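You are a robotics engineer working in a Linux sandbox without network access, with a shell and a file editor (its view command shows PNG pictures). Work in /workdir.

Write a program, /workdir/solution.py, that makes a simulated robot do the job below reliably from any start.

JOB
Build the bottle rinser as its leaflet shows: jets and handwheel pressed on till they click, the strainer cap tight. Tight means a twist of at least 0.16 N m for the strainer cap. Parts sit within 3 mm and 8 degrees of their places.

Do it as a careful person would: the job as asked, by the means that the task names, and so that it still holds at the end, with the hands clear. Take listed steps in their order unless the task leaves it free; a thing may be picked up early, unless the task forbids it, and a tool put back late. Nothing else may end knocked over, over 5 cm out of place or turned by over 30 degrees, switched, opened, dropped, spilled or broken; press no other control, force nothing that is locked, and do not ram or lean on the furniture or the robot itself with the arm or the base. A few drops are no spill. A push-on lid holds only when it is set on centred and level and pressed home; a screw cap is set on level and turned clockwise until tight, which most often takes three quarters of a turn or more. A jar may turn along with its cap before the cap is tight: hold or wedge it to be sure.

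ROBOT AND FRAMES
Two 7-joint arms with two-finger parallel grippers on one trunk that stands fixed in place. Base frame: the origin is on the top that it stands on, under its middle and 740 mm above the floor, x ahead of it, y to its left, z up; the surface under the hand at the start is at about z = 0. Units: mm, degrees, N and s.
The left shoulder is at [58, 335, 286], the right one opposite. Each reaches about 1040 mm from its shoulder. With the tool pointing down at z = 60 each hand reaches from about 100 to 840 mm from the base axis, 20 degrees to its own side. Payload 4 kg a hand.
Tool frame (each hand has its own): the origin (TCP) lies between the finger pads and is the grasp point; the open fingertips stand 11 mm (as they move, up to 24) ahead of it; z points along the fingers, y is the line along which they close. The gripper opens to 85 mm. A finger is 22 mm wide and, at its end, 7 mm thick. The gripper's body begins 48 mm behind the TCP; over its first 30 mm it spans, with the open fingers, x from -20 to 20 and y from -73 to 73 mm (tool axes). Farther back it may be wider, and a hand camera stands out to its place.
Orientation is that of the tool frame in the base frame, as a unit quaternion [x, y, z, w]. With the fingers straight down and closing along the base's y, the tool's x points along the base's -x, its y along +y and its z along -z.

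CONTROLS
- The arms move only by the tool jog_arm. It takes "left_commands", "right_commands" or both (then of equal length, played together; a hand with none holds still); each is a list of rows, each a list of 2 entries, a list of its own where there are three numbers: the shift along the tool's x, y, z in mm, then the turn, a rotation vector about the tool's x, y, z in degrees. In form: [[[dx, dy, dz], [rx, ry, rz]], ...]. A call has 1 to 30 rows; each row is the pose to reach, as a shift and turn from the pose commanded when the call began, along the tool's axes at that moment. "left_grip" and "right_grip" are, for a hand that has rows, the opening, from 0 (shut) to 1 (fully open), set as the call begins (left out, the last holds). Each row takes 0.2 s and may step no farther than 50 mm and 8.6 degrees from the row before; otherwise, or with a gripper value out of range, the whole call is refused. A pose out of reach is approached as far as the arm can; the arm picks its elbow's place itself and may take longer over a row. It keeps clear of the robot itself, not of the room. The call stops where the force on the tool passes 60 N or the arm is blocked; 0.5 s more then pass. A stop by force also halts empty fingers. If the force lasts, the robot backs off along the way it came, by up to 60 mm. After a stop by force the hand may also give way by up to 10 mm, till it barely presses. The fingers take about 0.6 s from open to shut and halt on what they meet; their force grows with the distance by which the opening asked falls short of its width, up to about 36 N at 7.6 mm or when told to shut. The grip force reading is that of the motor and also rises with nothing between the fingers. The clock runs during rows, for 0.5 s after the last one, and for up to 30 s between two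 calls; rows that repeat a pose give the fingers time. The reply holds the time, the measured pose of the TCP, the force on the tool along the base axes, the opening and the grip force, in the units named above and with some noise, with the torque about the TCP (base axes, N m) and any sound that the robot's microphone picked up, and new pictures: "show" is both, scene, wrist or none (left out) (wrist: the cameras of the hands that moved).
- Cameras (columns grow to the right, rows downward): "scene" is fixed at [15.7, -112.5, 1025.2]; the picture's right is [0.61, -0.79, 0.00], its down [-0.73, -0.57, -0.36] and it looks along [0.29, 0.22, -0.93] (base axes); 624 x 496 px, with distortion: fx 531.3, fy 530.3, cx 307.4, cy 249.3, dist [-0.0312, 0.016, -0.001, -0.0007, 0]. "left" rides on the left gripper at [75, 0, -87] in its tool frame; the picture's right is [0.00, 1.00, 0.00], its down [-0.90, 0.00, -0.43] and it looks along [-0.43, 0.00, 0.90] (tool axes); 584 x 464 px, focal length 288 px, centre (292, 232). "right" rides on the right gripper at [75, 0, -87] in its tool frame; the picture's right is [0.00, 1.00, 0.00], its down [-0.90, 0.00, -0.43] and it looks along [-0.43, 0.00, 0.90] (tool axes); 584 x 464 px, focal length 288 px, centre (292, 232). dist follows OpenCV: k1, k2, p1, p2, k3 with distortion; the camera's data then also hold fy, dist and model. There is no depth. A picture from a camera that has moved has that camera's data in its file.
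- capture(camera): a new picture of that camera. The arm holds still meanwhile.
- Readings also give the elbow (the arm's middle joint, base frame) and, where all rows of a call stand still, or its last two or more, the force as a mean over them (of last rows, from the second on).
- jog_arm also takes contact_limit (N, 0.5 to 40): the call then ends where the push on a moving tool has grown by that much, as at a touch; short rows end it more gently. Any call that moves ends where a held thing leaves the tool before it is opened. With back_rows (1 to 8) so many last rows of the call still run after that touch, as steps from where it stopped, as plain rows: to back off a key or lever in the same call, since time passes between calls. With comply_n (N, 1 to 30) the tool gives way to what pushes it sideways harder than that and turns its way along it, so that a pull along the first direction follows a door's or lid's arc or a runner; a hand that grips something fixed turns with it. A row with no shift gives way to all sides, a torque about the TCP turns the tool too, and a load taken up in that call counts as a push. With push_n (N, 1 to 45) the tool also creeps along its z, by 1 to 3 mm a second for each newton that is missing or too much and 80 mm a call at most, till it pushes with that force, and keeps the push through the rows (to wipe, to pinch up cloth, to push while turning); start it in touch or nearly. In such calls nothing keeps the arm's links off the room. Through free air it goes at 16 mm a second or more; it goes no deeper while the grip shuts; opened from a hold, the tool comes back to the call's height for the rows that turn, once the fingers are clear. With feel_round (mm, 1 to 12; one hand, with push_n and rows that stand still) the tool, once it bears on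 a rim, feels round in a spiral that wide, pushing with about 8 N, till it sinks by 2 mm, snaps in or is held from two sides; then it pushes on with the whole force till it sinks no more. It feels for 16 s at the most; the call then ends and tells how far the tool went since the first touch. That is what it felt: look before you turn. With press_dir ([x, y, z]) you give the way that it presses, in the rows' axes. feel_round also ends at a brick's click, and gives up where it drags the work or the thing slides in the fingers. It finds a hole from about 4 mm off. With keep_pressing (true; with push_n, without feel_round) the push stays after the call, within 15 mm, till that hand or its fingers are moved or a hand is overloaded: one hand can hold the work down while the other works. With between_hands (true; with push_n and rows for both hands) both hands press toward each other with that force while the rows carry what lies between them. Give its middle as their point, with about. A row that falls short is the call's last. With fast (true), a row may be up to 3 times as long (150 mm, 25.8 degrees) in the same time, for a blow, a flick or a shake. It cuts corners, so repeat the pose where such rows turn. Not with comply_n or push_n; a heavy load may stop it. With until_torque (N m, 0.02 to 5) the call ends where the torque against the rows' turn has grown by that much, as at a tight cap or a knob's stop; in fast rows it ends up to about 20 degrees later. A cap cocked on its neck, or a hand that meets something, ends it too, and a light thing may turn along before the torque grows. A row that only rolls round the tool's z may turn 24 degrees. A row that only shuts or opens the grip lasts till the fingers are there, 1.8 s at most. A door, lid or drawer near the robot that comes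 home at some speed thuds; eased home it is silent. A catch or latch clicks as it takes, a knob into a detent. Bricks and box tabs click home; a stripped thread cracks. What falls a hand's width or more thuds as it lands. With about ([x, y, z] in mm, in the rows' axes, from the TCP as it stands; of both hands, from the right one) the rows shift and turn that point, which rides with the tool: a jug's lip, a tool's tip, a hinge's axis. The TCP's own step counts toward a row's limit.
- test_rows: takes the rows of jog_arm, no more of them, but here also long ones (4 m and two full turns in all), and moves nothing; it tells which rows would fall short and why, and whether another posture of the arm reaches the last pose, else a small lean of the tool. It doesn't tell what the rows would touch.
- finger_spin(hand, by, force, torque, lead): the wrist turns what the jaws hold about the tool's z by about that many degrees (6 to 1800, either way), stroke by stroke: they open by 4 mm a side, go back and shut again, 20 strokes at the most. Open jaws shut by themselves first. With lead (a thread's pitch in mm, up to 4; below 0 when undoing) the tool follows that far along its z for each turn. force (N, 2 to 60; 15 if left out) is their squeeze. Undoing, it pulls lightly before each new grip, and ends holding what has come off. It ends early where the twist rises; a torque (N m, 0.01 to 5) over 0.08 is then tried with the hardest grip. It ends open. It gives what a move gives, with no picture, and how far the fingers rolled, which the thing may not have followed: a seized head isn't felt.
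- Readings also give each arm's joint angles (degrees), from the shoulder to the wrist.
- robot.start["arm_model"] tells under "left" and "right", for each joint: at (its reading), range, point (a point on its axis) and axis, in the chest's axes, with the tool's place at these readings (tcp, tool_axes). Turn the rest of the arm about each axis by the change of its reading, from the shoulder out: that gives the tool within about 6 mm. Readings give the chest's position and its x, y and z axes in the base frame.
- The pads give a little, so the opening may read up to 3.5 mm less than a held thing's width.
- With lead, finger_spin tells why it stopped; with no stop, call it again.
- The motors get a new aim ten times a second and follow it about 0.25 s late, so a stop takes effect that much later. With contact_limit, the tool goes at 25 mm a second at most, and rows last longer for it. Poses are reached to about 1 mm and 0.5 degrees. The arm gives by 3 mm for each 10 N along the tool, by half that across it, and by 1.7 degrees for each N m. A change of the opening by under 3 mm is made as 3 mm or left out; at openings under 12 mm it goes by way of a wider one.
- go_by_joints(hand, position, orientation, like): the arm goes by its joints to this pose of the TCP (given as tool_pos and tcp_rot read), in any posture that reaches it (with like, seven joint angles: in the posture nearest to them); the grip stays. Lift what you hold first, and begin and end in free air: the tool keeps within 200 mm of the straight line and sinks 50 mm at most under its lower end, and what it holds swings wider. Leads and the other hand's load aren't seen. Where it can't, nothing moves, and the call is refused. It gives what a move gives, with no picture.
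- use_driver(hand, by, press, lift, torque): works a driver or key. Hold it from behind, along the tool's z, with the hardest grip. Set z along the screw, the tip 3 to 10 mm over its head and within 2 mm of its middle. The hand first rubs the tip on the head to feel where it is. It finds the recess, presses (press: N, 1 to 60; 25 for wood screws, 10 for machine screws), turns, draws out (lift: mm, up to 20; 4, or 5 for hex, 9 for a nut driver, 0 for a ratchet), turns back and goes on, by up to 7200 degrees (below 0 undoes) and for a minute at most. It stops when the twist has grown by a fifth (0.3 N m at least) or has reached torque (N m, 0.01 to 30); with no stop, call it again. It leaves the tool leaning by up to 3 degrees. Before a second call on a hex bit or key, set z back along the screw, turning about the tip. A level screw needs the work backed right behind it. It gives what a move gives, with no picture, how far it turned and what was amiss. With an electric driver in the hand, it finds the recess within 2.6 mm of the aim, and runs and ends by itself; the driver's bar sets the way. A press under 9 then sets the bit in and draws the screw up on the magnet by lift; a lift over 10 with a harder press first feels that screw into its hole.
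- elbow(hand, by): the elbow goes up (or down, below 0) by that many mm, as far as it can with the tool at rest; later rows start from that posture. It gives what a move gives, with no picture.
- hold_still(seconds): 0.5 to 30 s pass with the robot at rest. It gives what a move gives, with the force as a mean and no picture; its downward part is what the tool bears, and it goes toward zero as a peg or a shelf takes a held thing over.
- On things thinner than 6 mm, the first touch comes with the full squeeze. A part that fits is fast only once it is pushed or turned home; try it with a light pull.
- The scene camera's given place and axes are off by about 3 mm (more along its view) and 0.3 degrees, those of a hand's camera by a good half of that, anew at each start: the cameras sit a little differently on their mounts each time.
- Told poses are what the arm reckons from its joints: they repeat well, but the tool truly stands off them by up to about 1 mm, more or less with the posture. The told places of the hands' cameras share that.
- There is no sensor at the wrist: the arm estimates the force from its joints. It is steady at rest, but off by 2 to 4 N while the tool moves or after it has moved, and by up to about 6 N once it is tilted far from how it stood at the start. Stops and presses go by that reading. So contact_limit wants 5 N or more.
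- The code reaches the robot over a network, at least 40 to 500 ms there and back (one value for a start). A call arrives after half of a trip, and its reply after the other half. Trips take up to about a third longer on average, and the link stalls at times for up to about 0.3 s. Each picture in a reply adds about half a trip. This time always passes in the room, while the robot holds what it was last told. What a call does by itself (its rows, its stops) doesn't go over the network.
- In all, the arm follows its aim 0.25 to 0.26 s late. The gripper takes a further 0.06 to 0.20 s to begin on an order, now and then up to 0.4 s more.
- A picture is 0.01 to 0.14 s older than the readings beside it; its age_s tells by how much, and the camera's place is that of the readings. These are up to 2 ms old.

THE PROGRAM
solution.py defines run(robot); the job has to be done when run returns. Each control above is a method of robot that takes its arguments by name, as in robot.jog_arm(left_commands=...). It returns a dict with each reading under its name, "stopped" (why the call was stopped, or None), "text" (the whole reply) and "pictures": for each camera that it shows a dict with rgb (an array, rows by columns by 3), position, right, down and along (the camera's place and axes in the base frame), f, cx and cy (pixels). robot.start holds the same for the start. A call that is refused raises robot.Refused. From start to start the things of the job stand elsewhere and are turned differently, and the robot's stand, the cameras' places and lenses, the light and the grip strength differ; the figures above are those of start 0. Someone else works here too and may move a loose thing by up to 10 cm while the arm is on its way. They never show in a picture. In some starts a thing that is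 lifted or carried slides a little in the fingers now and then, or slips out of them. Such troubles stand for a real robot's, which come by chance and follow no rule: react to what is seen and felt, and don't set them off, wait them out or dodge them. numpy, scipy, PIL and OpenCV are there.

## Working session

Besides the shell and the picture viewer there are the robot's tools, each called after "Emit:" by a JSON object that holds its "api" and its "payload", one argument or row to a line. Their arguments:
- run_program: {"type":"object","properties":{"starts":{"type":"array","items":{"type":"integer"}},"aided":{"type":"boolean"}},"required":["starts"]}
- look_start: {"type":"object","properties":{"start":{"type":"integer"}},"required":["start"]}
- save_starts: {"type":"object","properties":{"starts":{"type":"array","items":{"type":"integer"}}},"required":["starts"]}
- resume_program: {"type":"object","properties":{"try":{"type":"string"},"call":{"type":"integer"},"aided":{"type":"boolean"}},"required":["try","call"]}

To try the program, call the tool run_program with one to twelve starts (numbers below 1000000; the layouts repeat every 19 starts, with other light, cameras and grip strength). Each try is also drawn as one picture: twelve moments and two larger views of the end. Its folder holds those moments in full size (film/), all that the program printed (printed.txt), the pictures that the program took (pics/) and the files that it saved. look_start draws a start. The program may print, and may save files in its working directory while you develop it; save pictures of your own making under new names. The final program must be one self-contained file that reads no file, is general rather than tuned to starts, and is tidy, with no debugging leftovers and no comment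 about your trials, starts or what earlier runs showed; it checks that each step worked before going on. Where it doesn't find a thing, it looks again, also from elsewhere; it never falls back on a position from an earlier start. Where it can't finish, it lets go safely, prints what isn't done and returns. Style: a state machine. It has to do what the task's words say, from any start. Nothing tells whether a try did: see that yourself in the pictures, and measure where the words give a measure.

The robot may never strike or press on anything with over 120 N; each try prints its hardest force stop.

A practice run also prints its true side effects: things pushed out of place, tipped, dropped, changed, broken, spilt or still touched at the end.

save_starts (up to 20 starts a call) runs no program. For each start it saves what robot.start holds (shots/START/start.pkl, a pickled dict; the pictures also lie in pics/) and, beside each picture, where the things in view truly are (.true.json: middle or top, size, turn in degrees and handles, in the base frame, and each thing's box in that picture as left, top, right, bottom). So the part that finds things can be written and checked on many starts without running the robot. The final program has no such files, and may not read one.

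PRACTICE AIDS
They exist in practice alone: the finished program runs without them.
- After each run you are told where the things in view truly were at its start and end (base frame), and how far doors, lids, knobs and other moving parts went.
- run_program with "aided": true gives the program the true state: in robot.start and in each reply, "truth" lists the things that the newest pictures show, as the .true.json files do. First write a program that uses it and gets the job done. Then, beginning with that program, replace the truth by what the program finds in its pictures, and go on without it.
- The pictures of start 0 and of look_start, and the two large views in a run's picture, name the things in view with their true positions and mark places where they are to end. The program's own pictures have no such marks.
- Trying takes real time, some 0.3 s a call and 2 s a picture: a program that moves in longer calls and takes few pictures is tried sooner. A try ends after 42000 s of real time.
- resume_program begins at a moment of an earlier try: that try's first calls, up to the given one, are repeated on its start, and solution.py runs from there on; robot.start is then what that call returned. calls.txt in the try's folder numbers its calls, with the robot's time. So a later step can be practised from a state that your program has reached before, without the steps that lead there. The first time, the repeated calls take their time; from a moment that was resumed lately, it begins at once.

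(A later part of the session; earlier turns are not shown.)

```bash
cd /workdir && cat src/b_shapes.py src/c_vision.py
```

```text
# ---------------------------------------------------------------- shapes

class Lathe:
    """A body of revolution about z.

    A profile row is (radius, height, weight of the edge there, colour of the face that follows),
    going round counterclockwise.
    """

    def __init__(self, profile):
        self.rz = np.array([row[:2] for row in profile], float)
        self.edge_weights = [row[2] for row in profile]
        self.colours = [row[3] for row in profile]
        self.radius, self.height = self.rz.max(0)
        self.middle = np.array([0.0, 0.0, self.height / 2])
        solid = np.zeros((int(self.height * 4) + 9, int(self.radius * 4) + 9), np.uint8)
        cv2.fillPoly(solid, [np.round(self.rz * 4 + 4).astype(np.int32)], 1)
        solid[:, :4] = solid[:, 4:5]
        self.solid = cv2.erode(solid, np.ones((3, 3), np.uint8)) > 0
        self.skin = self.faces(1.2)[0]
        self.seen = {}

    def sides(self):
        for a, b, colour in zip(self.rz, np.roll(self.rz, -1, 0), self.colours):
            if a[0] + b[0] > 0:
                yield a, b, unit((b[1] - a[1], a[0] - b[0])), colour

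    @staticmethod
    def circle(r, z, step):
        count = max(8, 4 * int(np.ceil(np.pi * r / 2 / step)))
        spokes = heading(np.arange(count) * 360.0 / count)
        return r * spokes + z * UP, spokes

    def faces(self, step):
        points, normals, colours = [], [], []
        for a, b, normal, colour in self.sides():
            count = int(np.ceil(np.linalg.norm(b - a) / step))
            for r, z in a + (np.arange(count)[:, None] + 0.5) / count * (b - a):
                ring, spokes = self.circle(r, z, step)
                points.append(ring)
                normals.append(normal[0] * spokes + normal[1] * UP)
                colours += [colour] * len(ring)
        return np.concatenate(points), np.concatenate(normals), np.array(colours)

    def visible(self, points, eye):
        reach = np.arange(1.0, np.hypot(2 * self.radius, self.height), 1.0)
        path = points[:, None] + unit(eye - points)[:, None] * reach[:, None]
        row = np.clip(np.round(path[..., 2] * 4 + 4).astype(int), 0, self.solid.shape[0] - 1)
        col = np.clip(np.round(np.hypot(path[..., 0], path[..., 1]) * 4 + 4).astype(int), 0, self.solid.shape[1] - 1)
        return ~self.solid[row, col].any(1)

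    def trace(self, eye):
        """The edges and coloured faces that an eye in the x-z plane sees."""
        step = 2.5
        points, tangents, weights = [], [], []
        for (r, z), weight in zip(self.rz, self.edge_weights):
            if weight:
                ring, spokes = self.circle(r, z, min(step, r / 3))
                points.append(ring)
                tangents.append(np.cross(UP, spokes))
                weights.append(np.full(len(ring), weight))
        for a, b, normal, _ in self.sides():
            count = int(round(np.linalg.norm(b - a) / step))
            if normal[0] < 0.1 or not count:
                continue
            r, z = (a + (np.arange(count)[:, None] + 0.5) / count * (b - a)).T
            cosine = (r - normal[1] * (eye[2] - z) / normal[0]) / max(eye[0], 1e-6)
            keep = np.abs(cosine) < 1
            for sign in (-1, 1):
                spokes = heading(sign * np.degrees(np.arccos(cosine[keep])))
                points.append(r[keep, None] * spokes + z[keep, None] * UP)
                tangents.append(normal[0] * UP - normal[1] * spokes)
                weights.append(np.ones(len(spokes)))
        points, tangents, weights = map(np.concatenate, (points, tangents, weights))
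        keep = self.visible(points, eye)
        spots, normals, colours = self.faces(4.0)
        facing = np.sum(normals * unit(eye - spots), 1)
        shown = (facing > 0.4) & (colours != "")
        shown[shown] = self.visible(spots[shown], eye)
        return points[keep], tangents[keep], weights[keep], spots[shown], colours[shown]

    def outline(self, eye):
        """Edge points, their tangents and weights, then face points and their colours."""
        offset = eye - self.middle
        key = int(round(angle(offset, UP) / 2)), int(round(6 * np.log(np.linalg.norm(offset))))
        if key not in self.seen:
            tilt = np.radians(2.0 * key[0])
            self.seen[key] = self.trace(self.middle + np.exp(key[1] / 6) * np.array([np.sin(tilt), 0, np.cos(tilt)]))
        points, tangents, weights, spots, colours = self.seen[key]
        spin = frame(UP, eye).T
        return points @ spin, tangents @ spin, weights, spots @ spin, colours


class Wire:
    """A shape made of straight edges, with bodies of revolution standing on it."""

    def __init__(self, corners, step, posts=()):
        corners = np.array(corners, float)
        points, tangents = [], []
        for a, b in zip(corners, np.roll(corners, -1, 0)):
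            count = int(np.linalg.norm(b - a) / step)
            points.append(a + (np.arange(count)[:, None] + 0.5) / count * (b - a))
            tangents.append(np.tile(unit(b - a), (count, 1)))
        self.corners, self.posts = corners, posts
        self.points, self.tangents = np.concatenate(points), np.concatenate(tangents)
        self.middle = corners.mean(0)

    def outline(self, eye):
        found = [(self.points, self.tangents, np.full(len(self.points), 0.5 if self.posts else 1.0))]
        for post, place in self.posts:
            points, tangents, weights = post.outline(eye - place)[:3]
            found.append((points + place, tangents, weights))
        return tuple(map(np.concatenate, zip(*found))) + (np.zeros((0, 3)), np.array([]))


def rectangle(dx, dy, z=0.0):
    return [(-dx, -dy, z), (dx, -dy, z), (dx, dy, z), (-dx, dy, z)]


# The base's frame lies in the middle of its plate's top, the board's in the middle of its top.
PLATE_Z, RACK_Z, BOARD_Z = 38.0, 28.0, 12.0
BOSS = Lathe([(0, 0, 0, ""), (9, 0, 0.5, ""), (9, 11.7, 0.5, ""), (8, 12.2, 0, ""), (4.1, 12.2, 1, ""), (4.1, 2, 0, ""),
              (0, 2, 0, "")])
HOUSING = Lathe([(0, 0, 0, ""), (19.1, 0, 0.5, ""), (19.1, 11.5, 0.5, ""), (12.7, 12, 0, ""), (12.7, 21.4, 0.7, ""),
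                 (12, 22.4, 0, ""), (10.2, 22.4, 0.7, ""), (10.2, 4, 0, ""), (0, 4, 0, "")])
STEM = Lathe([(0, 0, 0, ""), (3.5, 0, 0.5, ""), (3.5, 9.7, 1, ""), (0, 9.7, 0, "")])
BOSS_PLACES = [np.array([x, y, 0.0]) for x in (43.1, -43.1) for y in (71.0, -15.2)]
HOUSING_PLACE = np.array([45.0, -88.0, 0.0])
STEM_PLACE = np.array([-43.0, -88.0, 10.0])

SHAPES = {
    "strainer": Lathe([(5.6, 0, 1, "pale"), (9, 0, 1, ""), (9, 3.7, 0.5, ""), (8.6, 3.7, 0, "dim"), (8.6, 30.3, 0, ""),
                       (9, 30.3, 0.5, ""), (9, 34, 1, "pale"), (5.6, 34, 1, "dim")]),
    "cap": Lathe([(13.5, 0, 1, ""), (17.2, 0, 1, "dark"), (17.2, 26, 0.7, ""), (15.3, 28, 0.4, "plain"), (0, 28, 0, ""),
                  (0, 24, 0, "dark"), (13.5, 24, 0, "dark")]),
    "handwheel": Lathe([(3.5, 0, 0.3, "red"), (9.5, 0, 0.6, "red"), (9.5, 10, 0, "red"), (17.3, 10, 1, "red"),
                        (17.3, 22, 1, "red"), (0, 22, 0, ""), (0, 11, 0, ""), (3.5, 11, 0, "")]),
    "seal": Lathe([(9, 0, 0.3, "blue"), (16.7, 0, 1, "blue"), (17.05, 9, 1, "blue"), (9, 9, 0.7, "blue")]),
    "cone": Lathe([(9.2, 0, 0.3, "white"), (17.3, 0, 0.7, "white"), (26, 12.5, 0.2, "white"), (26, 28, 1, "white"),
                   (23, 28, 1, "white"), (23, 14, 0, "white"), (15.5, 5, 0, "white"), (9.2, 5, 0.7, "")]),
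    "jet": Lathe([(0, 0, 0, ""), (3.6, 0, 0.3, ""), (3.6, 11, 0, "grey"), (12, 11, 1, "grey"), (12, 14, 0.7, "grey"),
                  (9.5, 15.5, 0, "grey"), (6.5, 15.5, 0, "grey"), (6.5, 67, 1, "orange"), (6.9, 74.5, 0, "orange"),
                  (2.6, 80, 0.7, ""), (0, 80, 0, "")]),
    "base": Wire(rectangle(82, 113, -1.5), 4.0,
                 [(BOSS, place) for place in BOSS_PLACES] + [(HOUSING, HOUSING_PLACE), (STEM, STEM_PLACE)]),
    "board": Wire(rectangle(130, 350), 10.0),
    "leaflet": Wire([(0, -210, 2), (188, -210, 262), (188, 210, 262), (0, 210, 2)], 8.0),
}


class Thing:
    """A shape at a pose."""

    def __init__(self, kind, pos, rot):
        self.kind, self.shape = kind, SHAPES[kind]
        self.pos, self.rot = np.array(pos, float), np.array(rot, float)
        self.score, self.setbacks = 0.0, 0

    @classmethod
    def about(cls, kind, centre, axis):
        return cls(kind, centre - SHAPES[kind].middle[2] * axis, frame(axis))

    @property
    def axis(self):
        return self.rot[:, 2]

    @property
    def centre(self):
        return self.at(self.shape.middle)

    def at(self, local):
        return self.pos + np.asarray(local, float) @ self.rot.T

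    def moved(self, pos, rot):
        return Thing(self.kind, pos + rot @ self.pos, rot @ self.rot)

    def seen_from(self, pos, rot):
        return self.moved(-pos @ rot, rot.T)

    def shifted(self, shift):
        return Thing(self.kind, self.pos + shift, self.rot)

    def flipped(self):
        return Thing.about(self.kind, self.centre, -self.axis)

    def hides(self, points, eye):
        """Which points a part hides from an eye, taking it as a row of balls."""
        height = self.shape.height
        radius = 8.0 if self.kind == "jet" else self.shape.radius + 1
        heights = np.linspace(min(radius, height / 2), max(height - radius, height / 2), int(height / radius) + 1)
        balls = self.pos + heights[:, None] * self.axis
        return (segment_distance(balls[:, None], eye, points) < radius).any(0)

    def outline(self, eye):
        points, tangents, weights, spots, colours = self.shape.outline((eye - self.pos) @ self.rot)
        return self.at(points), tangents @ self.rot.T, weights, self.at(spots), colours


def finger_reach(width):
    """How far the fingertips stand ahead of the TCP at an opening."""
    return np.sqrt(57.5 ** 2 - (width / 2 - 5.7) ** 2) - 33.0


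def finger_boxes(width, opened=None):
    """Boxes (low and high corner, tool frame) round pads, fingers and links, from one opening to a wider one."""
    opened = opened or width
    tip, inner, outer = finger_reach(width), width / 2, opened / 2
    boxes = [((-11, inner, tip - 37.5), (11, outer + 7.5, tip)),
             ((-8, outer + 7.5, tip - 37.5), (8, outer + 13.5, tip - 6)),
             ((-15, inner, tip - 48), (15, outer + 22, tip - 37.5)),
             ((-19, min(inner, 10), -50), (19, outer + 36, tip - 45)),
             ((-20, 0, -98), (20, max(68, outer + 32), -50))]
    boxes += [((lo[0], -hi[1], lo[2]), (hi[0], -lo[1], hi[2])) for lo, hi in boxes]
    return np.array(boxes, float)


WRIST_BOXES = np.array([((-35, -35, -200), (35, 35, -98)), ((-57, -19, -123), (-30, 19, -84)),
                        ((60, -16, -118), (97, 16, -82)), ((35, -46, -172), (82, 46, -143))], float)


# ---------------------------------------------------------------- seeing

# Mixes of the logarithms of red, green and blue in which the edges of each kind show best.
PLAIN_MIX = np.array([(0.33, 0.33, 0.33), (0.3, 0.3, -0.6), (0.6, -0.6, 0.0)], np.float32)
MIXES = {"seal": np.array([(0.07, 0.07, 0.07), (-0.7, 0.0, 0.7), (0.0, 0.0, 0.0)], np.float32),
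         "handwheel": np.array([(0.07, 0.07, 0.07), (0.8, -0.8, 0.0), (0.0, 0.0, 0.0)], np.float32),
         "board": np.array([(0.0, 0.0, 0.0), (0.4, 0.4, -0.8), (0.0, 0.0, 0.0)], np.float32)}


def sample(image, uv):
    uv = np.asarray(uv, np.float32)
    flat = uv.reshape(-1, uv.shape[-2], 2)
    values = cv2.remap(image, flat[..., 0], flat[..., 1], cv2.INTER_LINEAR, borderMode=cv2.BORDER_REPLICATE)
    return values.reshape(uv.shape[:-1] + image.shape[2:])


def square(size):
    return np.ones((size, size), np.uint8)


class View:
    """One picture of a hand's camera.

    mount is that camera's shared correction (shift and turn); balls (x, y, z, radius) stand for the robot's body.
    """

    def __init__(self, picture, mount, tool_pos, tool_rot, width, balls=()):
        rgb = np.asarray(picture["rgb"], np.float32)[..., :3]
        self.log = cv2.GaussianBlur(np.log(rgb + 12.0), (0, 0), 0.7)
        self.size = np.array(rgb.shape[1::-1])
        self.f, self.principal = picture["f"], np.array([picture["cx"], picture["cy"]]) - 0.5
        self.told_pos = np.array(picture["position"], float)
        self.told_rot = Rotation.from_matrix(np.stack([picture[k] for k in ("right", "down", "along")], 1)).as_matrix()
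        self.mount, self.tool_pos, self.tool_rot = mount, tool_pos, tool_rot
        self.boxes = finger_boxes(width)
        self.cache = {}
        self.refresh()
        self.free_depth = np.full(rgb.shape[:2], 5000, np.uint16)
        for ball in sorted(balls, key=lambda ball: -(ball[:3] - self.pos) @ self.rot[:, 2]):
            ray = ball[:3] - self.pos
            rim = ball[:3] + ball[3] * heading(np.arange(0.0, 360.0, 30.0)) @ frame(unit(ray)).T
            if ((rim - self.pos) @ self.rot[:, 2]).min() > 20:
                cv2.fillConvexPoly(self.free_depth, self.project(rim).astype(np.int32), int(np.linalg.norm(ray)))

    def refresh(self):
        self.pos = self.told_pos + self.told_rot @ self.mount[:3]
        self.rot = self.told_rot @ Rotation.from_rotvec(self.mount[3:]).as_matrix()

    def project(self, points):
        local = (points - self.pos) @ self.rot
        return self.principal + self.f * local[..., :2] / np.maximum(local[..., 2:], 1e-3)

    def rays(self, uv):
        flat = (np.asarray(uv, float) - self.principal) / self.f
        return np.concatenate([flat, np.ones_like(flat[..., :1])], -1) @ self.rot.T

    def on_level(self, uv, z):
        """Where pixels' rays meet a level; far away for those that don't."""
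        rays = self.rays(uv)
        return self.pos + rays * ((self.pos[2] - z) / np.maximum(-rays[..., 2:], 1e-3))

    def shows(self, points, margin=2.0):
        """Which points lie in the picture and not behind the gripper or the robot's body."""
        uv = self.project(points)
        col, row = uv.clip(0, self.size - 1).astype(int).T
        eye = (self.pos - self.tool_pos) @ self.tool_rot
        slope = 1.0 / ((points - self.pos) @ self.tool_rot + 1e-9)[:, None]
        low, high = (self.boxes[:, 0] - margin - eye) * slope, (self.boxes[:, 1] + margin - eye) * slope
        enter, leave = np.minimum(low, high).max(2), np.maximum(low, high).min(2)
        hidden = ((enter < leave) & (enter < 1) & (leave > 0)).any(1)
        hidden |= self.free_depth[row, col] < np.linalg.norm(points - self.pos, axis=1)
        return ~hidden & (uv > 2).all(1) & (uv < self.size - 3).all(1)

    def colour(self, name):
        """A map, from 0 to 1, of where the picture has a colour."""
        if name not in self.cache:
            red, green, blue = np.moveaxis(self.log, 2, 0)
            light = self.log.mean(2)
            tint = np.maximum(np.abs(red - green) * 1.3, np.abs((red + green) / 2 - blue))
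            usual = np.percentile(light[::8, ::8], 70)
            lead = {"blue": lambda: blue - red - 0.45,
                    "red": lambda: np.minimum(red - green - 0.5, 0.6 * (red - green) - (green - blue) - 0.1),
                    "orange": lambda: np.minimum(red - green - 0.33, green - blue - 0.3 * (red - green)),
                    "yellow": lambda: np.minimum(green - blue - 0.42, 0.36 - (red - green)),
                    "dark": lambda: usual - 0.45 - light,
                    "plain": lambda: np.minimum(np.minimum(usual - 0.2 - light, 0.5 - tint),
                                                0.2 - cv2.morphologyEx(light, cv2.MORPH_GRADIENT, square(3))),
                    "pale": lambda: np.minimum(0.5 - tint, light - cv2.erode(light, square(11)) - 0.25),
                    "dim": lambda: cv2.dilate(light, square(25)) - light - 0.2,
                    "grey": lambda: np.minimum(0.55 - tint, usual + 0.2 - light),
                    "white": lambda: np.minimum(0.5 - tint, light - usual + 0.7)}[name]()
            self.cache[name] = np.clip(0.5 + lead / 0.2, 0, 1).astype(np.float32)
        return self.cache[name]

    def grain(self, kind):
        """The edges' directions as doubled angles, in vectors whose length tends to 1 for a clear edge."""
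        key = "grain", kind in MIXES and kind
        if key not in self.cache:
            mixed = self.log @ MIXES.get(kind, PLAIN_MIX).T
            du, dv = (cv2.Sobel(mixed, cv2.CV_32F, *order, scale=0.125) for order in ((1, 0), (0, 1)))
            uu, vv, uv = (du * du).sum(2), (dv * dv).sum(2), (du * dv).sum(2)
            self.cache[key] = np.dstack([uu - vv, 2 * uv]) / (uu + vv + 0.03 ** 2)[..., None]
        return self.cache[key]

    def trace(self, thing, others=(), margin=2.0):
        """A thing's edges in the picture (points, pixels, normals, weights), and the share of them that shows."""
        points, tangents, weights = thing.outline(self.pos)[:3]
        keep = self.shows(points, margin)
        for other in others:
            keep &= ~other.hides(points, self.pos)
        points, tangents = points[keep], tangents[keep]
        uv = self.project(points)
        normals = unit(self.project(points + 0.1 * tangents) - uv)[:, ::-1] * (1, -1)
        return points, uv, normals, weights[keep], weights[keep].sum() / max(weights.sum(), 1e-6)

    def edges(self, kind, uv, normals, reach):
        """Seeks an edge along each normal: its distance in pixels, and how clear it is."""
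        steps = np.arange(-reach - 1.0, reach + 1.1, 0.5)
        lines = uv[:, None] + steps[:, None] * normals[:, None]
        across = normals[:, None, ::-1] * (1, -1)
        profile = sum(sample(self.log, lines + shift * across) for shift in (-1, 0, 1)) / 3
        profile = profile @ MIXES.get(kind, PLAIN_MIX).T
        slope = np.linalg.norm(profile[:, 2:] - profile[:, :-2], axis=2)
        before, here, after = slope[:, :-2], slope[:, 1:-1], slope[:, 2:]
        merit = ((here >= before) & (here > after)) * np.sqrt(here) * np.exp(-0.8 * (steps[2:-2] / reach) ** 2)
        rows, best = np.arange(len(uv)), merit.argmax(1)
        before, here, after = before[rows, best], here[rows, best], after[rows, best]
        offset = steps[2:-2][best] + 0.25 * (before - after) / np.minimum(before - 2 * here + after, -1e-6)
        found = merit[rows, best] > 0
        return offset * found, found * here ** 2 / (here ** 2 + 0.03 ** 2)


def fit(thing, views, slack, reaches=(4, 3, 2, 2, 1.5), axes=np.eye(3), others=(), margin=2.0, calibrate=False):
    """Moves a thing till its edges lie on those of the pictures.

    slack is how far it may be expected to shift along and turn about the given axes (mm, degrees).
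    With calibrate, the mount of the pictures' camera is corrected as well.
    """
    thing = Thing(thing.kind, thing.pos, thing.rot)
    scale = np.array([1, 1, 1] + [np.pi / 180] * 3)
    prior = 1.0 / np.concatenate([np.array(slack) * scale, np.array([2, 2, 3, 0.25, 0.25, 0.25]) * scale]) ** 2
    count = 12 if calibrate else 6
    moved = np.zeros(12)
    for reach in reaches:
        rows, misses, trust = [], [], []
        for view in views:
            points, uv, normals, weights, _ = view.trace(thing, others, margin)
            if len(points) < 8:
                continue
            offset, clear = view.edges(thing.kind, uv, normals, reach)
            local = (points - view.pos) @ view.rot
            lean = -np.sum(normals * local[:, :2], 1, keepdims=True) / local[:, 2:]
            pull = np.hstack([normals, lean]) * view.f / local[:, 2:]
            world = pull @ view.rot.T
            rows.append(np.hstack([world @ axes, np.cross(points - thing.centre, world) @ axes,
                                   -pull, -np.cross(local, pull)])[:, :count])
            misses.append(offset)
            trust.append(weights * clear)
        if not rows:
            break
        rows, misses, trust = map(np.concatenate, (rows, misses, trust))
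        if calibrate:
            moved[6:] = views[0].mount
        step = np.zeros(count)
        for spread in (reach, reach / 2, reach / 3):
            weighted = rows.T * trust / (1 + ((misses - rows @ step) / spread) ** 2) ** 2
            step = np.linalg.solve(weighted @ rows + np.diag(prior[:count]),
                                   weighted @ misses - (prior * moved)[:count])
        moved[:count] += step
        spin = Rotation.from_rotvec(axes @ step[3:6]).as_matrix()
        centre = thing.centre
        thing.pos, thing.rot = centre + axes @ step[:3] + spin @ (thing.pos - centre), spin @ thing.rot
        if calibrate:
            views[0].mount += step[6:]
            for view in views:
                view.refresh()
    return thing
```

```bash
cd /workdir && cat src/d_world.py
```

```text
# ---------------------------------------------------------------- the bench

class Terrain:
    """A height map of the bench."""

    CELL = 2.0
    CORNER = np.array([-200.0, -900.0])
    CELLS = (550, 900)
    PLACES = np.moveaxis(np.indices(CELLS), 0, -1) * CELL + CORNER

    def __init__(self, heights=0.0, parts=()):
        self.heights = np.full(self.CELLS, heights, np.float32)
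        self.grown = {}
        for part in parts:
            self.add_points(part.at(part.shape.skin))

    @classmethod
    def cells(cls, points):
        index = ((np.asarray(points)[..., :2] - cls.CORNER) / cls.CELL + 0.5).astype(int)
        return np.clip(index[..., 0], 0, cls.CELLS[0] - 1), np.clip(index[..., 1], 0, cls.CELLS[1] - 1)

    @classmethod
    def local(cls, thing):
        """The cells' places in the frame of an upright thing."""
        return (cls.PLACES - thing.pos[:2]) @ thing.rot[:2, :2]

    def add_points(self, points):
        np.maximum.at(self.heights, self.cells(points), points[:, 2].astype(np.float32))

    def add_block(self, thing, low, high):
        """A block in a thing's frame, from its low corner (x, y) to its high one (x, y, z)."""
        x, y = np.meshgrid(np.arange(low[0], high[0] + 0.1), np.arange(low[1], high[1] + 0.1))
        self.add_points(thing.at(np.stack([x.ravel(), y.ravel(), np.full(x.size, high[2])], 1)))

    def widened(self, radius):
        """The map of the greatest heights within a radius."""
        if radius not in self.grown:
            size = 2 * int(round(radius / self.CELL)) + 1
            self.grown[radius] = cv2.dilate(self.heights, cv2.getStructuringElement(cv2.MORPH_ELLIPSE, (size, size)))
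        return self.grown[radius]

    def height(self, points, radius=0):
        return self.widened(radius)[self.cells(points)]

    def gap(self, thing):
        """How far a part floats over what lies under it."""
        skin = thing.at(thing.shape.skin[::5])
        return np.percentile(skin[:, 2] - self.height(skin), 3)

    def hides(self, points, eye):
        path = points + unit(eye - points) * np.array([5.0, 10.0, 17.0, 26.0])[:, None, None]
        return (path[..., 2] < self.height(path)).any(0)

    def meet(self, view, pixel, lift):
        """Where a pixel's ray first comes within lift of the ground."""
        path = view.on_level(pixel, np.arange(140.0, -1.0, -2.0)[:, None])
        return path[np.argmax(path[:, 2] <= self.height(path) + lift)]


COUNTS = {"jet": 4, "seal": 4, "handwheel": 1, "cap": 1, "cone": 4, "strainer": 1}
FOUND = {"jet": 0.33, "seal": 0.4, "handwheel": 0.36, "cap": 0.45, "cone": 0.48, "strainer": 0.42}
SURE = {"jet": 0.48, "seal": 0.6, "handwheel": 0.5, "cap": 0.62, "cone": 0.68, "strainer": 0.62}


class Bench:
    """What is known of the bench: the fixed things, the loose parts and the fitted ones."""

    def __init__(self, shoulders):
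        self.board = self.base = self.leaflet = None
        self.loose, self.fitted, self.refuted = [], {}, []
        self.stands = np.zeros(Terrain.CELLS)
        for centre, radius, top in [(shoulder[:2], 48, 340) for shoulder in shoulders] + [((12, 0), 62, 105)]:
            self.stands[np.linalg.norm(Terrain.PLACES - centre, axis=2) < radius] = top
        self.barred = self.stands > 0
        unexplored = np.maximum(140, 1.39 * (Terrain.PLACES[..., 0] - 440))
        self.fixed = np.maximum(self.stands, unexplored)

    def furnish(self, board, base, leaflet, cloth):
        self.board, self.base, self.leaflet = board, base, leaflet
        ground = Terrain(np.maximum(self.stands, 135 * cloth))
        ground.add_block(board, (-130, -350), (130, 350, 0))
        ground.add_block(board, (83, -306), (113, -110, RACK_Z - BOARD_Z))
        ground.add_block(base, (-82, -113), (82, 113, 0))
        ground.add_block(base, (82, -95), (104, -81, -5))
        ground.add_block(base, STEM_PLACE[:2] - 11, STEM_PLACE + (11, 11, 0))
        for post, place in base.shape.posts:
            ground.add_points(base.at(post.skin + place))
        behind, along = np.moveaxis(Terrain.local(leaflet), 2, 0)
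        slope = np.where((behind > -1) & (np.abs(along) < 213), 5 + 1.39 * behind, 0)
        self.fixed = np.maximum(ground.heights, np.where(behind > 230, 900, slope))
        self.barred = (self.stands > 0) | cloth | (slope > 18) | (behind > 200)

    def parts(self, without=None):
        return [part for part in self.loose + list(self.fitted.values()) if part is not without]

    def terrain(self, without=None):
        return Terrain(self.fixed, self.parts(without))

    def lacking(self, kind):
        return COUNTS[kind] - sum(part.kind == kind for part in self.parts())

    def update(self, views, near=None):
        """Measures anew the loose parts that the pictures show, and seeks those that are lacking."""
        ground = Terrain(self.fixed, self.fitted.values())
        doubtful = []
        for part in list(self.loose):
            seeing = best_views(views, part.centre, 4)
            if len(seeing) < 2 or (near is not None and np.linalg.norm(part.centre - near) > 130):
                continue
            again = settle(part, seeing, ground, neighbours(part, self.parts(part)))
            if again.score > FOUND[part.kind]:
                part.pos, part.rot, part.score = again.pos, again.rot, again.score
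            else:
                self.refuted.append(part)
            if again.score < SURE[part.kind]:
                self.loose.remove(part)
                doubtful += [part] * (again.score > FOUND[part.kind])
        for kind in COUNTS:
            if self.lacking(kind):
                options = [part for part in doubtful if part.kind == kind]
                options += find_parts(kind, self.lacking(kind), views, ground, self.barred, self.parts())
                for part in sorted(options, key=self.belief, reverse=True):
                    if self.lacking(kind) and not any(overlaps(part, other) for other in self.parts()):
                        self.adopt(part, doubtful)

    def belief(self, part):
        """A part's score, less for an odd stance, a far place, or a place that a close look has refuted."""
        refuted = sum(old.kind == part.kind and overlaps(old, part) for old in self.refuted)
        odd = part.kind != "jet" and part.axis[2] < 0.9 and abs(part.axis[2]) > 0.15
        far = (np.abs((part.centre - self.board.pos) @ self.board.rot)[:2] > (270, 470)).any()
        return part.score * 0.7 ** refuted * 0.85 ** (int(odd) + int(far))

    def adopt(self, part, earlier):
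        """Adds a loose part; one that lies where an earlier one lay carries on that one's record."""
        for old in earlier:
            if old is not part and old.kind == part.kind and overlaps(old, part):
                old.pos, old.rot, old.score = part.pos, part.rot, part.score
                part = old
        self.loose.append(part)


# ---------------------------------------------------------------- finding things

def stances(kind):
    """Directions that a loose part's axis may have."""
    rings = {"jet": [(0, 1), (15, 8), (30, 16), (45, 24), (60, 30), (73, 36), (84, 40), (95, 48), (107, 36), (120, 24),
                     (140, 16), (160, 8)],
             "strainer": [(0, 1), (35, 8), (65, 12), (90, 16)],
             "seal": [(0, 1), (30, 8), (55, 10), (85, 8)],
             "cone": [(0, 1), (27, 8), (58, 12), (90, 12), (120, 10), (150, 8), (180, 1)]}
    rings = rings.get(kind, [(0, 1), (25, 6), (60, 12), (90, 16), (120, 12), (155, 6), (180, 1)])
    return np.concatenate([np.sin(np.radians(tilt)) * heading(np.arange(count) * 360.0 / count)
                           + np.cos(np.radians(tilt)) * UP for tilt, count in rings])


def slide(thing, view, radius):
    """Shifts a thing on its level, by up to radius, to where it matches a picture best."""
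    points, tangents, weights, spots, colours = thing.outline(view.pos)
    if ((points - view.pos) @ view.rot[:, 2]).min() < 40:
        return thing
    uv = view.project(points)
    du, dv = unit(view.project(points + 0.1 * tangents) - uv).T
    middle = view.project(thing.centre)
    reach = int(radius * view.f / ((thing.centre - view.pos) @ view.rot[:, 2])) + 2
    low = np.floor(uv.min(0)).astype(int) - 2
    width, height = np.ceil(uv.max(0)).astype(int) + 3 - low
    window = np.float32([[1, 0, reach - low[0]], [0, 1, reach - low[1]]])

    def match(image, pixels, values):
        pattern = np.zeros((height, width) + image.shape[2:], np.float32)
        col, row = (np.round(pixels).astype(int) - low).clip(0, (width - 1, height - 1)).T
        np.add.at(pattern, (row, col), values)
        patch = cv2.warpAffine(image, window, (width + 2 * reach, height + 2 * reach), flags=cv2.INTER_NEAREST)
        return cv2.matchTemplate(patch, pattern, cv2.TM_CCORR)

    doubled = np.stack([dv * dv - du * du, -2 * du * dv], 1) * (weights / weights.sum())[:, None]
    merit = cv2.GaussianBlur(match(view.grain(thing.kind), uv, doubled), (0, 0), 0.7)
    if len(spots):
        merit *= sum(match(view.colour(name), view.project(spots[colours == name]), 1.0 / len(spots))
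                     for name in set(colours)) ** 2
    _, best, _, where = cv2.minMaxLoc(merit)
    found = thing.shifted(view.on_level(middle + where - reach, thing.centre[2]) - thing.centre)
    found.score = best
    return found


def agreement(thing, view, others=(), margin=2.0):
    """How well a picture bears a thing out (0 to 1), and the share of the thing that it shows."""
    _, uv, normals, weights, share = view.trace(thing, others, margin)
    if len(uv) < 8:
        return 0.0, 0.0
    doubled = np.stack([normals[:, 0] ** 2 - normals[:, 1] ** 2, 2 * normals[:, 0] * normals[:, 1]], 1)
    along = np.sum(sample(view.grain(thing.kind), uv[None])[0] * doubled, 1)
    score = max(0.0, float(along @ weights / weights.sum()))
    spots, colours = thing.outline(view.pos)[3:]
    shown = view.shows(spots, margin)
    for other in others:
        shown &= ~other.hides(spots, view.pos)
    for name in set(colours[shown]):
        score *= float(sample(view.colour(name), view.project(spots[shown & (colours == name)])[None]).mean())
    return score, share


def judge(thing, views, others=(), least=2):
    """Sets a thing's score from the pictures that show enough of it, the better ones counting more."""
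    scores = [score for score, share in (agreement(thing, view, others) for view in views) if share > 0.3]
    scores = sorted(scores + [0.0] * (least - len(scores)), reverse=True)
    thing.score = float(np.average(scores, weights=0.6 ** np.arange(len(scores))))
    return thing


def by_score(thing):
    return thing.score


def neighbours(thing, parts):
    return [part for part in parts if np.linalg.norm((part.centre - thing.centre)[:2]) < 100]


def best_views(views, point, count, size=20.0):
    """The pictures that show a place whole, nearest and steepest first."""
    around = point + size * heading(np.arange(0.0, 360.0, 60.0))
    showing = [view for view in views if view.shows(around).all() and angle(view.pos - point, UP) < 58]
    return sorted(showing, key=lambda v: np.linalg.norm(v.pos - point) ** 2 / (v.pos[2] - point[2]))[:count]


def settle(thing, views, ground, others=()):
    """Fits a part to the pictures. It is taken to stand upright where that suits them nearly as well."""
    others = [ground, *others]
    ray = (views[0].pos - thing.centre) / (views[0].pos[2] - thing.centre[2])
    thing = max((judge(thing.shifted(rise * ray), views, others) for rise in (0, -4, 4, -8, 8)), key=by_score)
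    options = [thing, thing.flipped()] if thing.kind == "cap" else [thing]
    thing = max((judge(fit(option, views, (5, 5, 5, 15, 15, 15), (4, 3, 3, 2, 2, 1.5), others=others), views, others)
                 for option in options), key=by_score)
    if thing.kind in ("seal", "strainer") and thing.axis[2] < 0:
        thing = judge(thing.flipped(), views, others)
    foot = ground.height(thing.centre + 7.0 * heading(np.arange(0.0, 360.0, 45.0)))
    if thing.kind == "jet" or thing.axis[2] < 0.8 or np.ptp(foot) > 1:
        return thing
    upright = Thing(thing.kind, (*thing.centre[:2], foot[0]), np.eye(3))
    upright = judge(fit(upright, views, (5, 5, 0.3, 0.01, 0.01, 0.01), (4, 3, 2, 1.5), others=others), views, others)
    return upright if upright.score > 0.92 * thing.score else thing


def cue(kind, view):
    """A map of where a picture hints at a part of a kind, and the size in pixels of such a hint."""
    size = (9.0 if kind == "jet" else 1.4 * SHAPES[kind].radius) * view.f / view.pos[2]
    if ("cue", kind) not in view.cache:
        strength = {"seal": lambda: view.colour("blue"),
                    "handwheel": lambda: view.colour("red"),
                    "jet": lambda: view.colour("orange"),
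                    "cap": lambda: 0.5 * view.colour("dark") * view.colour("grey"),
                    "cone": lambda: 1.5 * np.linalg.norm(view.grain(kind), axis=2) * view.colour("white"),
                    "strainer": lambda: np.linalg.norm(view.grain(kind), axis=2) * view.colour("pale")}[kind]()
        view.cache["cue", kind] = cv2.GaussianBlur(strength, (0, 0), 0.5 * size)
    return view.cache["cue", kind], size


def hints(kind, view, ground, barred):
    """The places and pixels at which a picture hints at a part of a kind."""
    strength, size = cue(kind, view)
    peaks = (strength == ndimage.maximum_filter(strength, int(size) + 3)) & (strength > 0.22)
    found = []
    for pixel in np.argwhere(peaks)[:200, ::-1]:
        point = ground.meet(view, pixel, 12.0)
        if (angle(view.pos - point, UP) < 52 and not barred[Terrain.cells(point)] and view.shows(point[None], 6.0)[0]
                and all(np.linalg.norm(point - other) > 8 for other, _ in found)):
            found.append((point, pixel))
    return found


def jet_guesses(view, pixel, views, ground):
    """Poses of a jet whose orange tip shows at a pixel; the other pictures tell the tip's height."""
    path = view.on_level(pixel, np.arange(4.0, 135.0, 2.0)[:, None])
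    seen = np.array([other.shows(path) for other in views])
    orange = np.array([sample(cue("jet", other)[0], other.project(path)[None])[0] for other in views])
    tip = path[np.argmax((seen * (orange - 0.15)).sum(0))]
    jets = [Thing("jet", tip - 72.0 * axis, frame(axis)) for axis in stances("jet")]
    return [jet for jet in jets if rests(jet, ground, 5.0)]


def guesses(kind, view, pixel, ground):
    """Poses, over all stances, of a part that rests on the ground where a pixel looks."""
    shape = SHAPES[kind]
    floor = float(ground.height(ground.meet(view, pixel, 12.0)))
    depths = [(axis, -((shape.skin[::7] - shape.middle) @ frame(axis)[2]).min()) for axis in stances(kind)]
    return [Thing.about(kind, view.on_level(pixel, floor + depth), axis) for axis, depth in depths]


def overlaps(a, b):
    """Whether two parts would take up the same room."""
    if a.kind == b.kind == "jet":
        return min(np.linalg.norm(a.at((0, 0, z)) - b.at((0, 0, z))) for z in (13, 40, 73)) < 9
    if a.kind != b.kind and "cone" in (a.kind, b.kind):
        return np.linalg.norm(a.centre - b.centre) < 6
    cores = [np.linspace(t.at((0, 0, 8)), t.at((0, 0, 73)), 14) if t.kind == "jet" else t.centre[None] for t in (a, b)]
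    apart = np.linalg.norm(cores[0][:, None] - cores[1], axis=2).min()
    return apart < 0.6 * sum(6 if t.kind == "jet" else min(t.shape.radius, t.shape.height) for t in (a, b))


def rests(part, ground, slack=0.0):
    """Whether a part lies on the ground, or is a jet that stands in a hole."""
    stands_in_hole = part.kind == "jet" and part.axis[2] > 0.95
    return -5 - slack - 11 * stands_in_hole < ground.gap(part) < 14 + slack


def find_parts(kind, wanted, views, ground, barred, known):
    """Parts of a kind that the pictures show, other than the known ones; upright ones are sought first."""
    found, seeds = [], []

    def explained(view, point):
        parts = [part for part in known if part.kind != "cone" or kind == "cone"]
        parts += [part for part in found if part.score > SURE[kind]]
        return any(part.hides(point[None], view.pos)[0] for part in parts)

    hinted = [(view, point, pixel) for view in views for point, pixel in hints(kind, view, ground, barred)]
    for view, point, pixel in sorted(hinted, key=lambda seed: np.linalg.norm(seed[0].pos - seed[1])):
        if sum(np.linalg.norm(point - other) < 14 for _, other, _ in seeds) < 2 and not explained(view, point):
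            options = jet_guesses(view, pixel, views, ground) if kind == "jet" else guesses(kind, view, pixel, ground)
            seeds.append((view, point, options))
    radius = {"jet": 4.0, "cone": 24.0}.get(kind, 12.0)
    for upright in (True, False):
        leads = [(view, point, sorted((slide(guess, view, radius) for guess in options
                                       if (guess.axis[2] > 0.99) == upright), key=by_score, reverse=True)[:3])
                 for view, point, options in seeds if not explained(view, point)]
        leads = sorted((lead for lead in leads if lead[2]), key=lambda lead: -lead[2][0].score)
        for view, point, options in leads[:12 if upright else 30]:
            if sum(part.score > SURE[kind] for part in found) >= wanted:
                return found
            if explained(view, point):
                continue
            options = [settle(guess, [view] + [v for v in best_views(views, guess.centre, 4) if v is not view][:3],
                              ground) for guess in options if guess.score > 0.18]
            options = [part for part in options if part.score > FOUND[kind] and rests(part, ground)
                       and not any(overlaps(part, other) and other.score > part.score for other in found)]
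            if options:
                part = max(options, key=by_score)
                found = [other for other in found if not overlaps(part, other)] + [part]
    return found


def colour_votes(views, name, level):
    """For each cell of the bench, the share of the pictures showing it in which it has a colour."""
    cells = Terrain.PLACES[::2, ::2].reshape(-1, 2)
    points = np.column_stack([cells, np.full(len(cells), level)])
    votes, counts = np.zeros(len(points)), np.zeros(len(points))
    for view in views:
        shown = np.linalg.norm(points - view.pos, axis=1) < 1.7 * view.pos[2]
        shown[shown] = view.shows(points[shown], 8.0)
        col, row = np.round(view.project(points[shown])).astype(int).T
        votes[shown] += view.colour(name)[row, col]
        counts[shown] += 1
    share = (votes / np.maximum(counts, 1)).reshape(Terrain.CELLS[0] // 2, -1)
    return np.kron(share, np.ones((2, 2)))


def find_board(views, yellow):
    labels, count = ndimage.label(yellow)
    if not count:
        return None
    patch = labels == np.argmax(np.bincount(labels[yellow]))
    centre, size, degrees = cv2.minAreaRect(Terrain.PLACES[patch].astype(np.float32))
    if abs(max(size) - 700) > 40 or abs(min(size) - 260) > 40:
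        return None
    yaw = (degrees + (90 if size[0] > size[1] else 0) + 90) % 180 - 90
    board = Thing("board", (*centre, BOARD_Z), turn(UP, yaw))
    return fit(board, views, (10, 10, 0.05, 0.01, 0.01, 3), (8, 6, 4, 3, 2))


def find_base(views, board, yellow):
    depth = ndimage.distance_transform_edt(~yellow & (np.abs(Terrain.local(board)) < (130, 350)).all(2))
    centre = np.append(Terrain.PLACES[depth > 0.9 * depth.max()].mean(0), PLATE_Z)
    seeing = best_views(views, centre, 4, 70.0)
    if not seeing:
        return None
    options = [slide(Thing("base", centre, turn(UP, yaw) @ board.rot), seeing[0], 30.0)
               for yaw in np.arange(0.0, 360.0, 3.0)]
    base = fit(max(options, key=by_score), seeing, (10, 10, 0.5, 0.01, 0.01, 5), (5, 4, 3, 3, 2))
    return base if judge(base, seeing).score > 0.2 else None


def find_leaflet(views, board):
    """The leaflet leans back beyond the board; its lower edge is placed first, then its sides."""

    def contrast(leaflet, points, inward):
        total = []
        for view in views:
            inner, outer = leaflet.at(points + inward), leaflet.at(points - inward)
            shown = view.shows(inner, 6.0) & (np.linalg.norm(inner - view.pos, axis=1) < 450)
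            if shown.any():
                pair = np.stack([view.project(inner[shown]), view.project(outer[shown])])
                total += list(np.clip(-np.diff(sample(view.log, pair)[..., 1], axis=0)[0], -0.4, 0.4))
        return np.sum(total) / (len(total) + 5)

    def best(options, points, inward):
        return max(options, key=lambda leaflet: contrast(leaflet, points, inward))

    views = [view for view in views if view.shows(board.at([(190, y, 0) for y in range(-200, 201, 50)])).sum() > 1]
    lower, inward = np.array([(0, y, 2.0) for y in range(-140, 141, 20)]), np.array([2.5, 0, 1.5])
    leaflet = best([Thing("leaflet", board.at((x, 0, -BOARD_Z)), turn(UP, yaw) @ board.rot)
                    for x in range(140, 270, 3) for yaw in range(-8, 9)], lower, inward)
    if contrast(leaflet, lower, inward) < 0.05:
        return None
    ends = np.array([(0.723 * z, y, z + 2) for z in range(5, 120, 12) for y in (-210, 210)])
    leaflet = best([leaflet.shifted(y * leaflet.rot[:, 1]) for y in range(-180, 181, 3)], ends, ends * (0, -3 / 210, 0))
    return fit(leaflet, views, (3, 3, 0.1, 0.01, 0.01, 1), (2, 2, 1.5))


def find_furniture(views):
    """The board, the base, the leaflet and the cells under the cloth; None if one of the three isn't seen."""
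    yellow = ndimage.binary_opening(colour_votes(views, "yellow", BOARD_Z) > 0.45, iterations=2)
    board = find_board(views, yellow)
    base = board and find_base(views, board, yellow)
    leaflet = base and find_leaflet(views, board)
    cloth = ndimage.binary_opening(colour_votes(views, "blue", 45.0) > 0.4, iterations=14)
    return leaflet and (board, base, leaflet, ndimage.binary_dilation(cloth, iterations=8))
```

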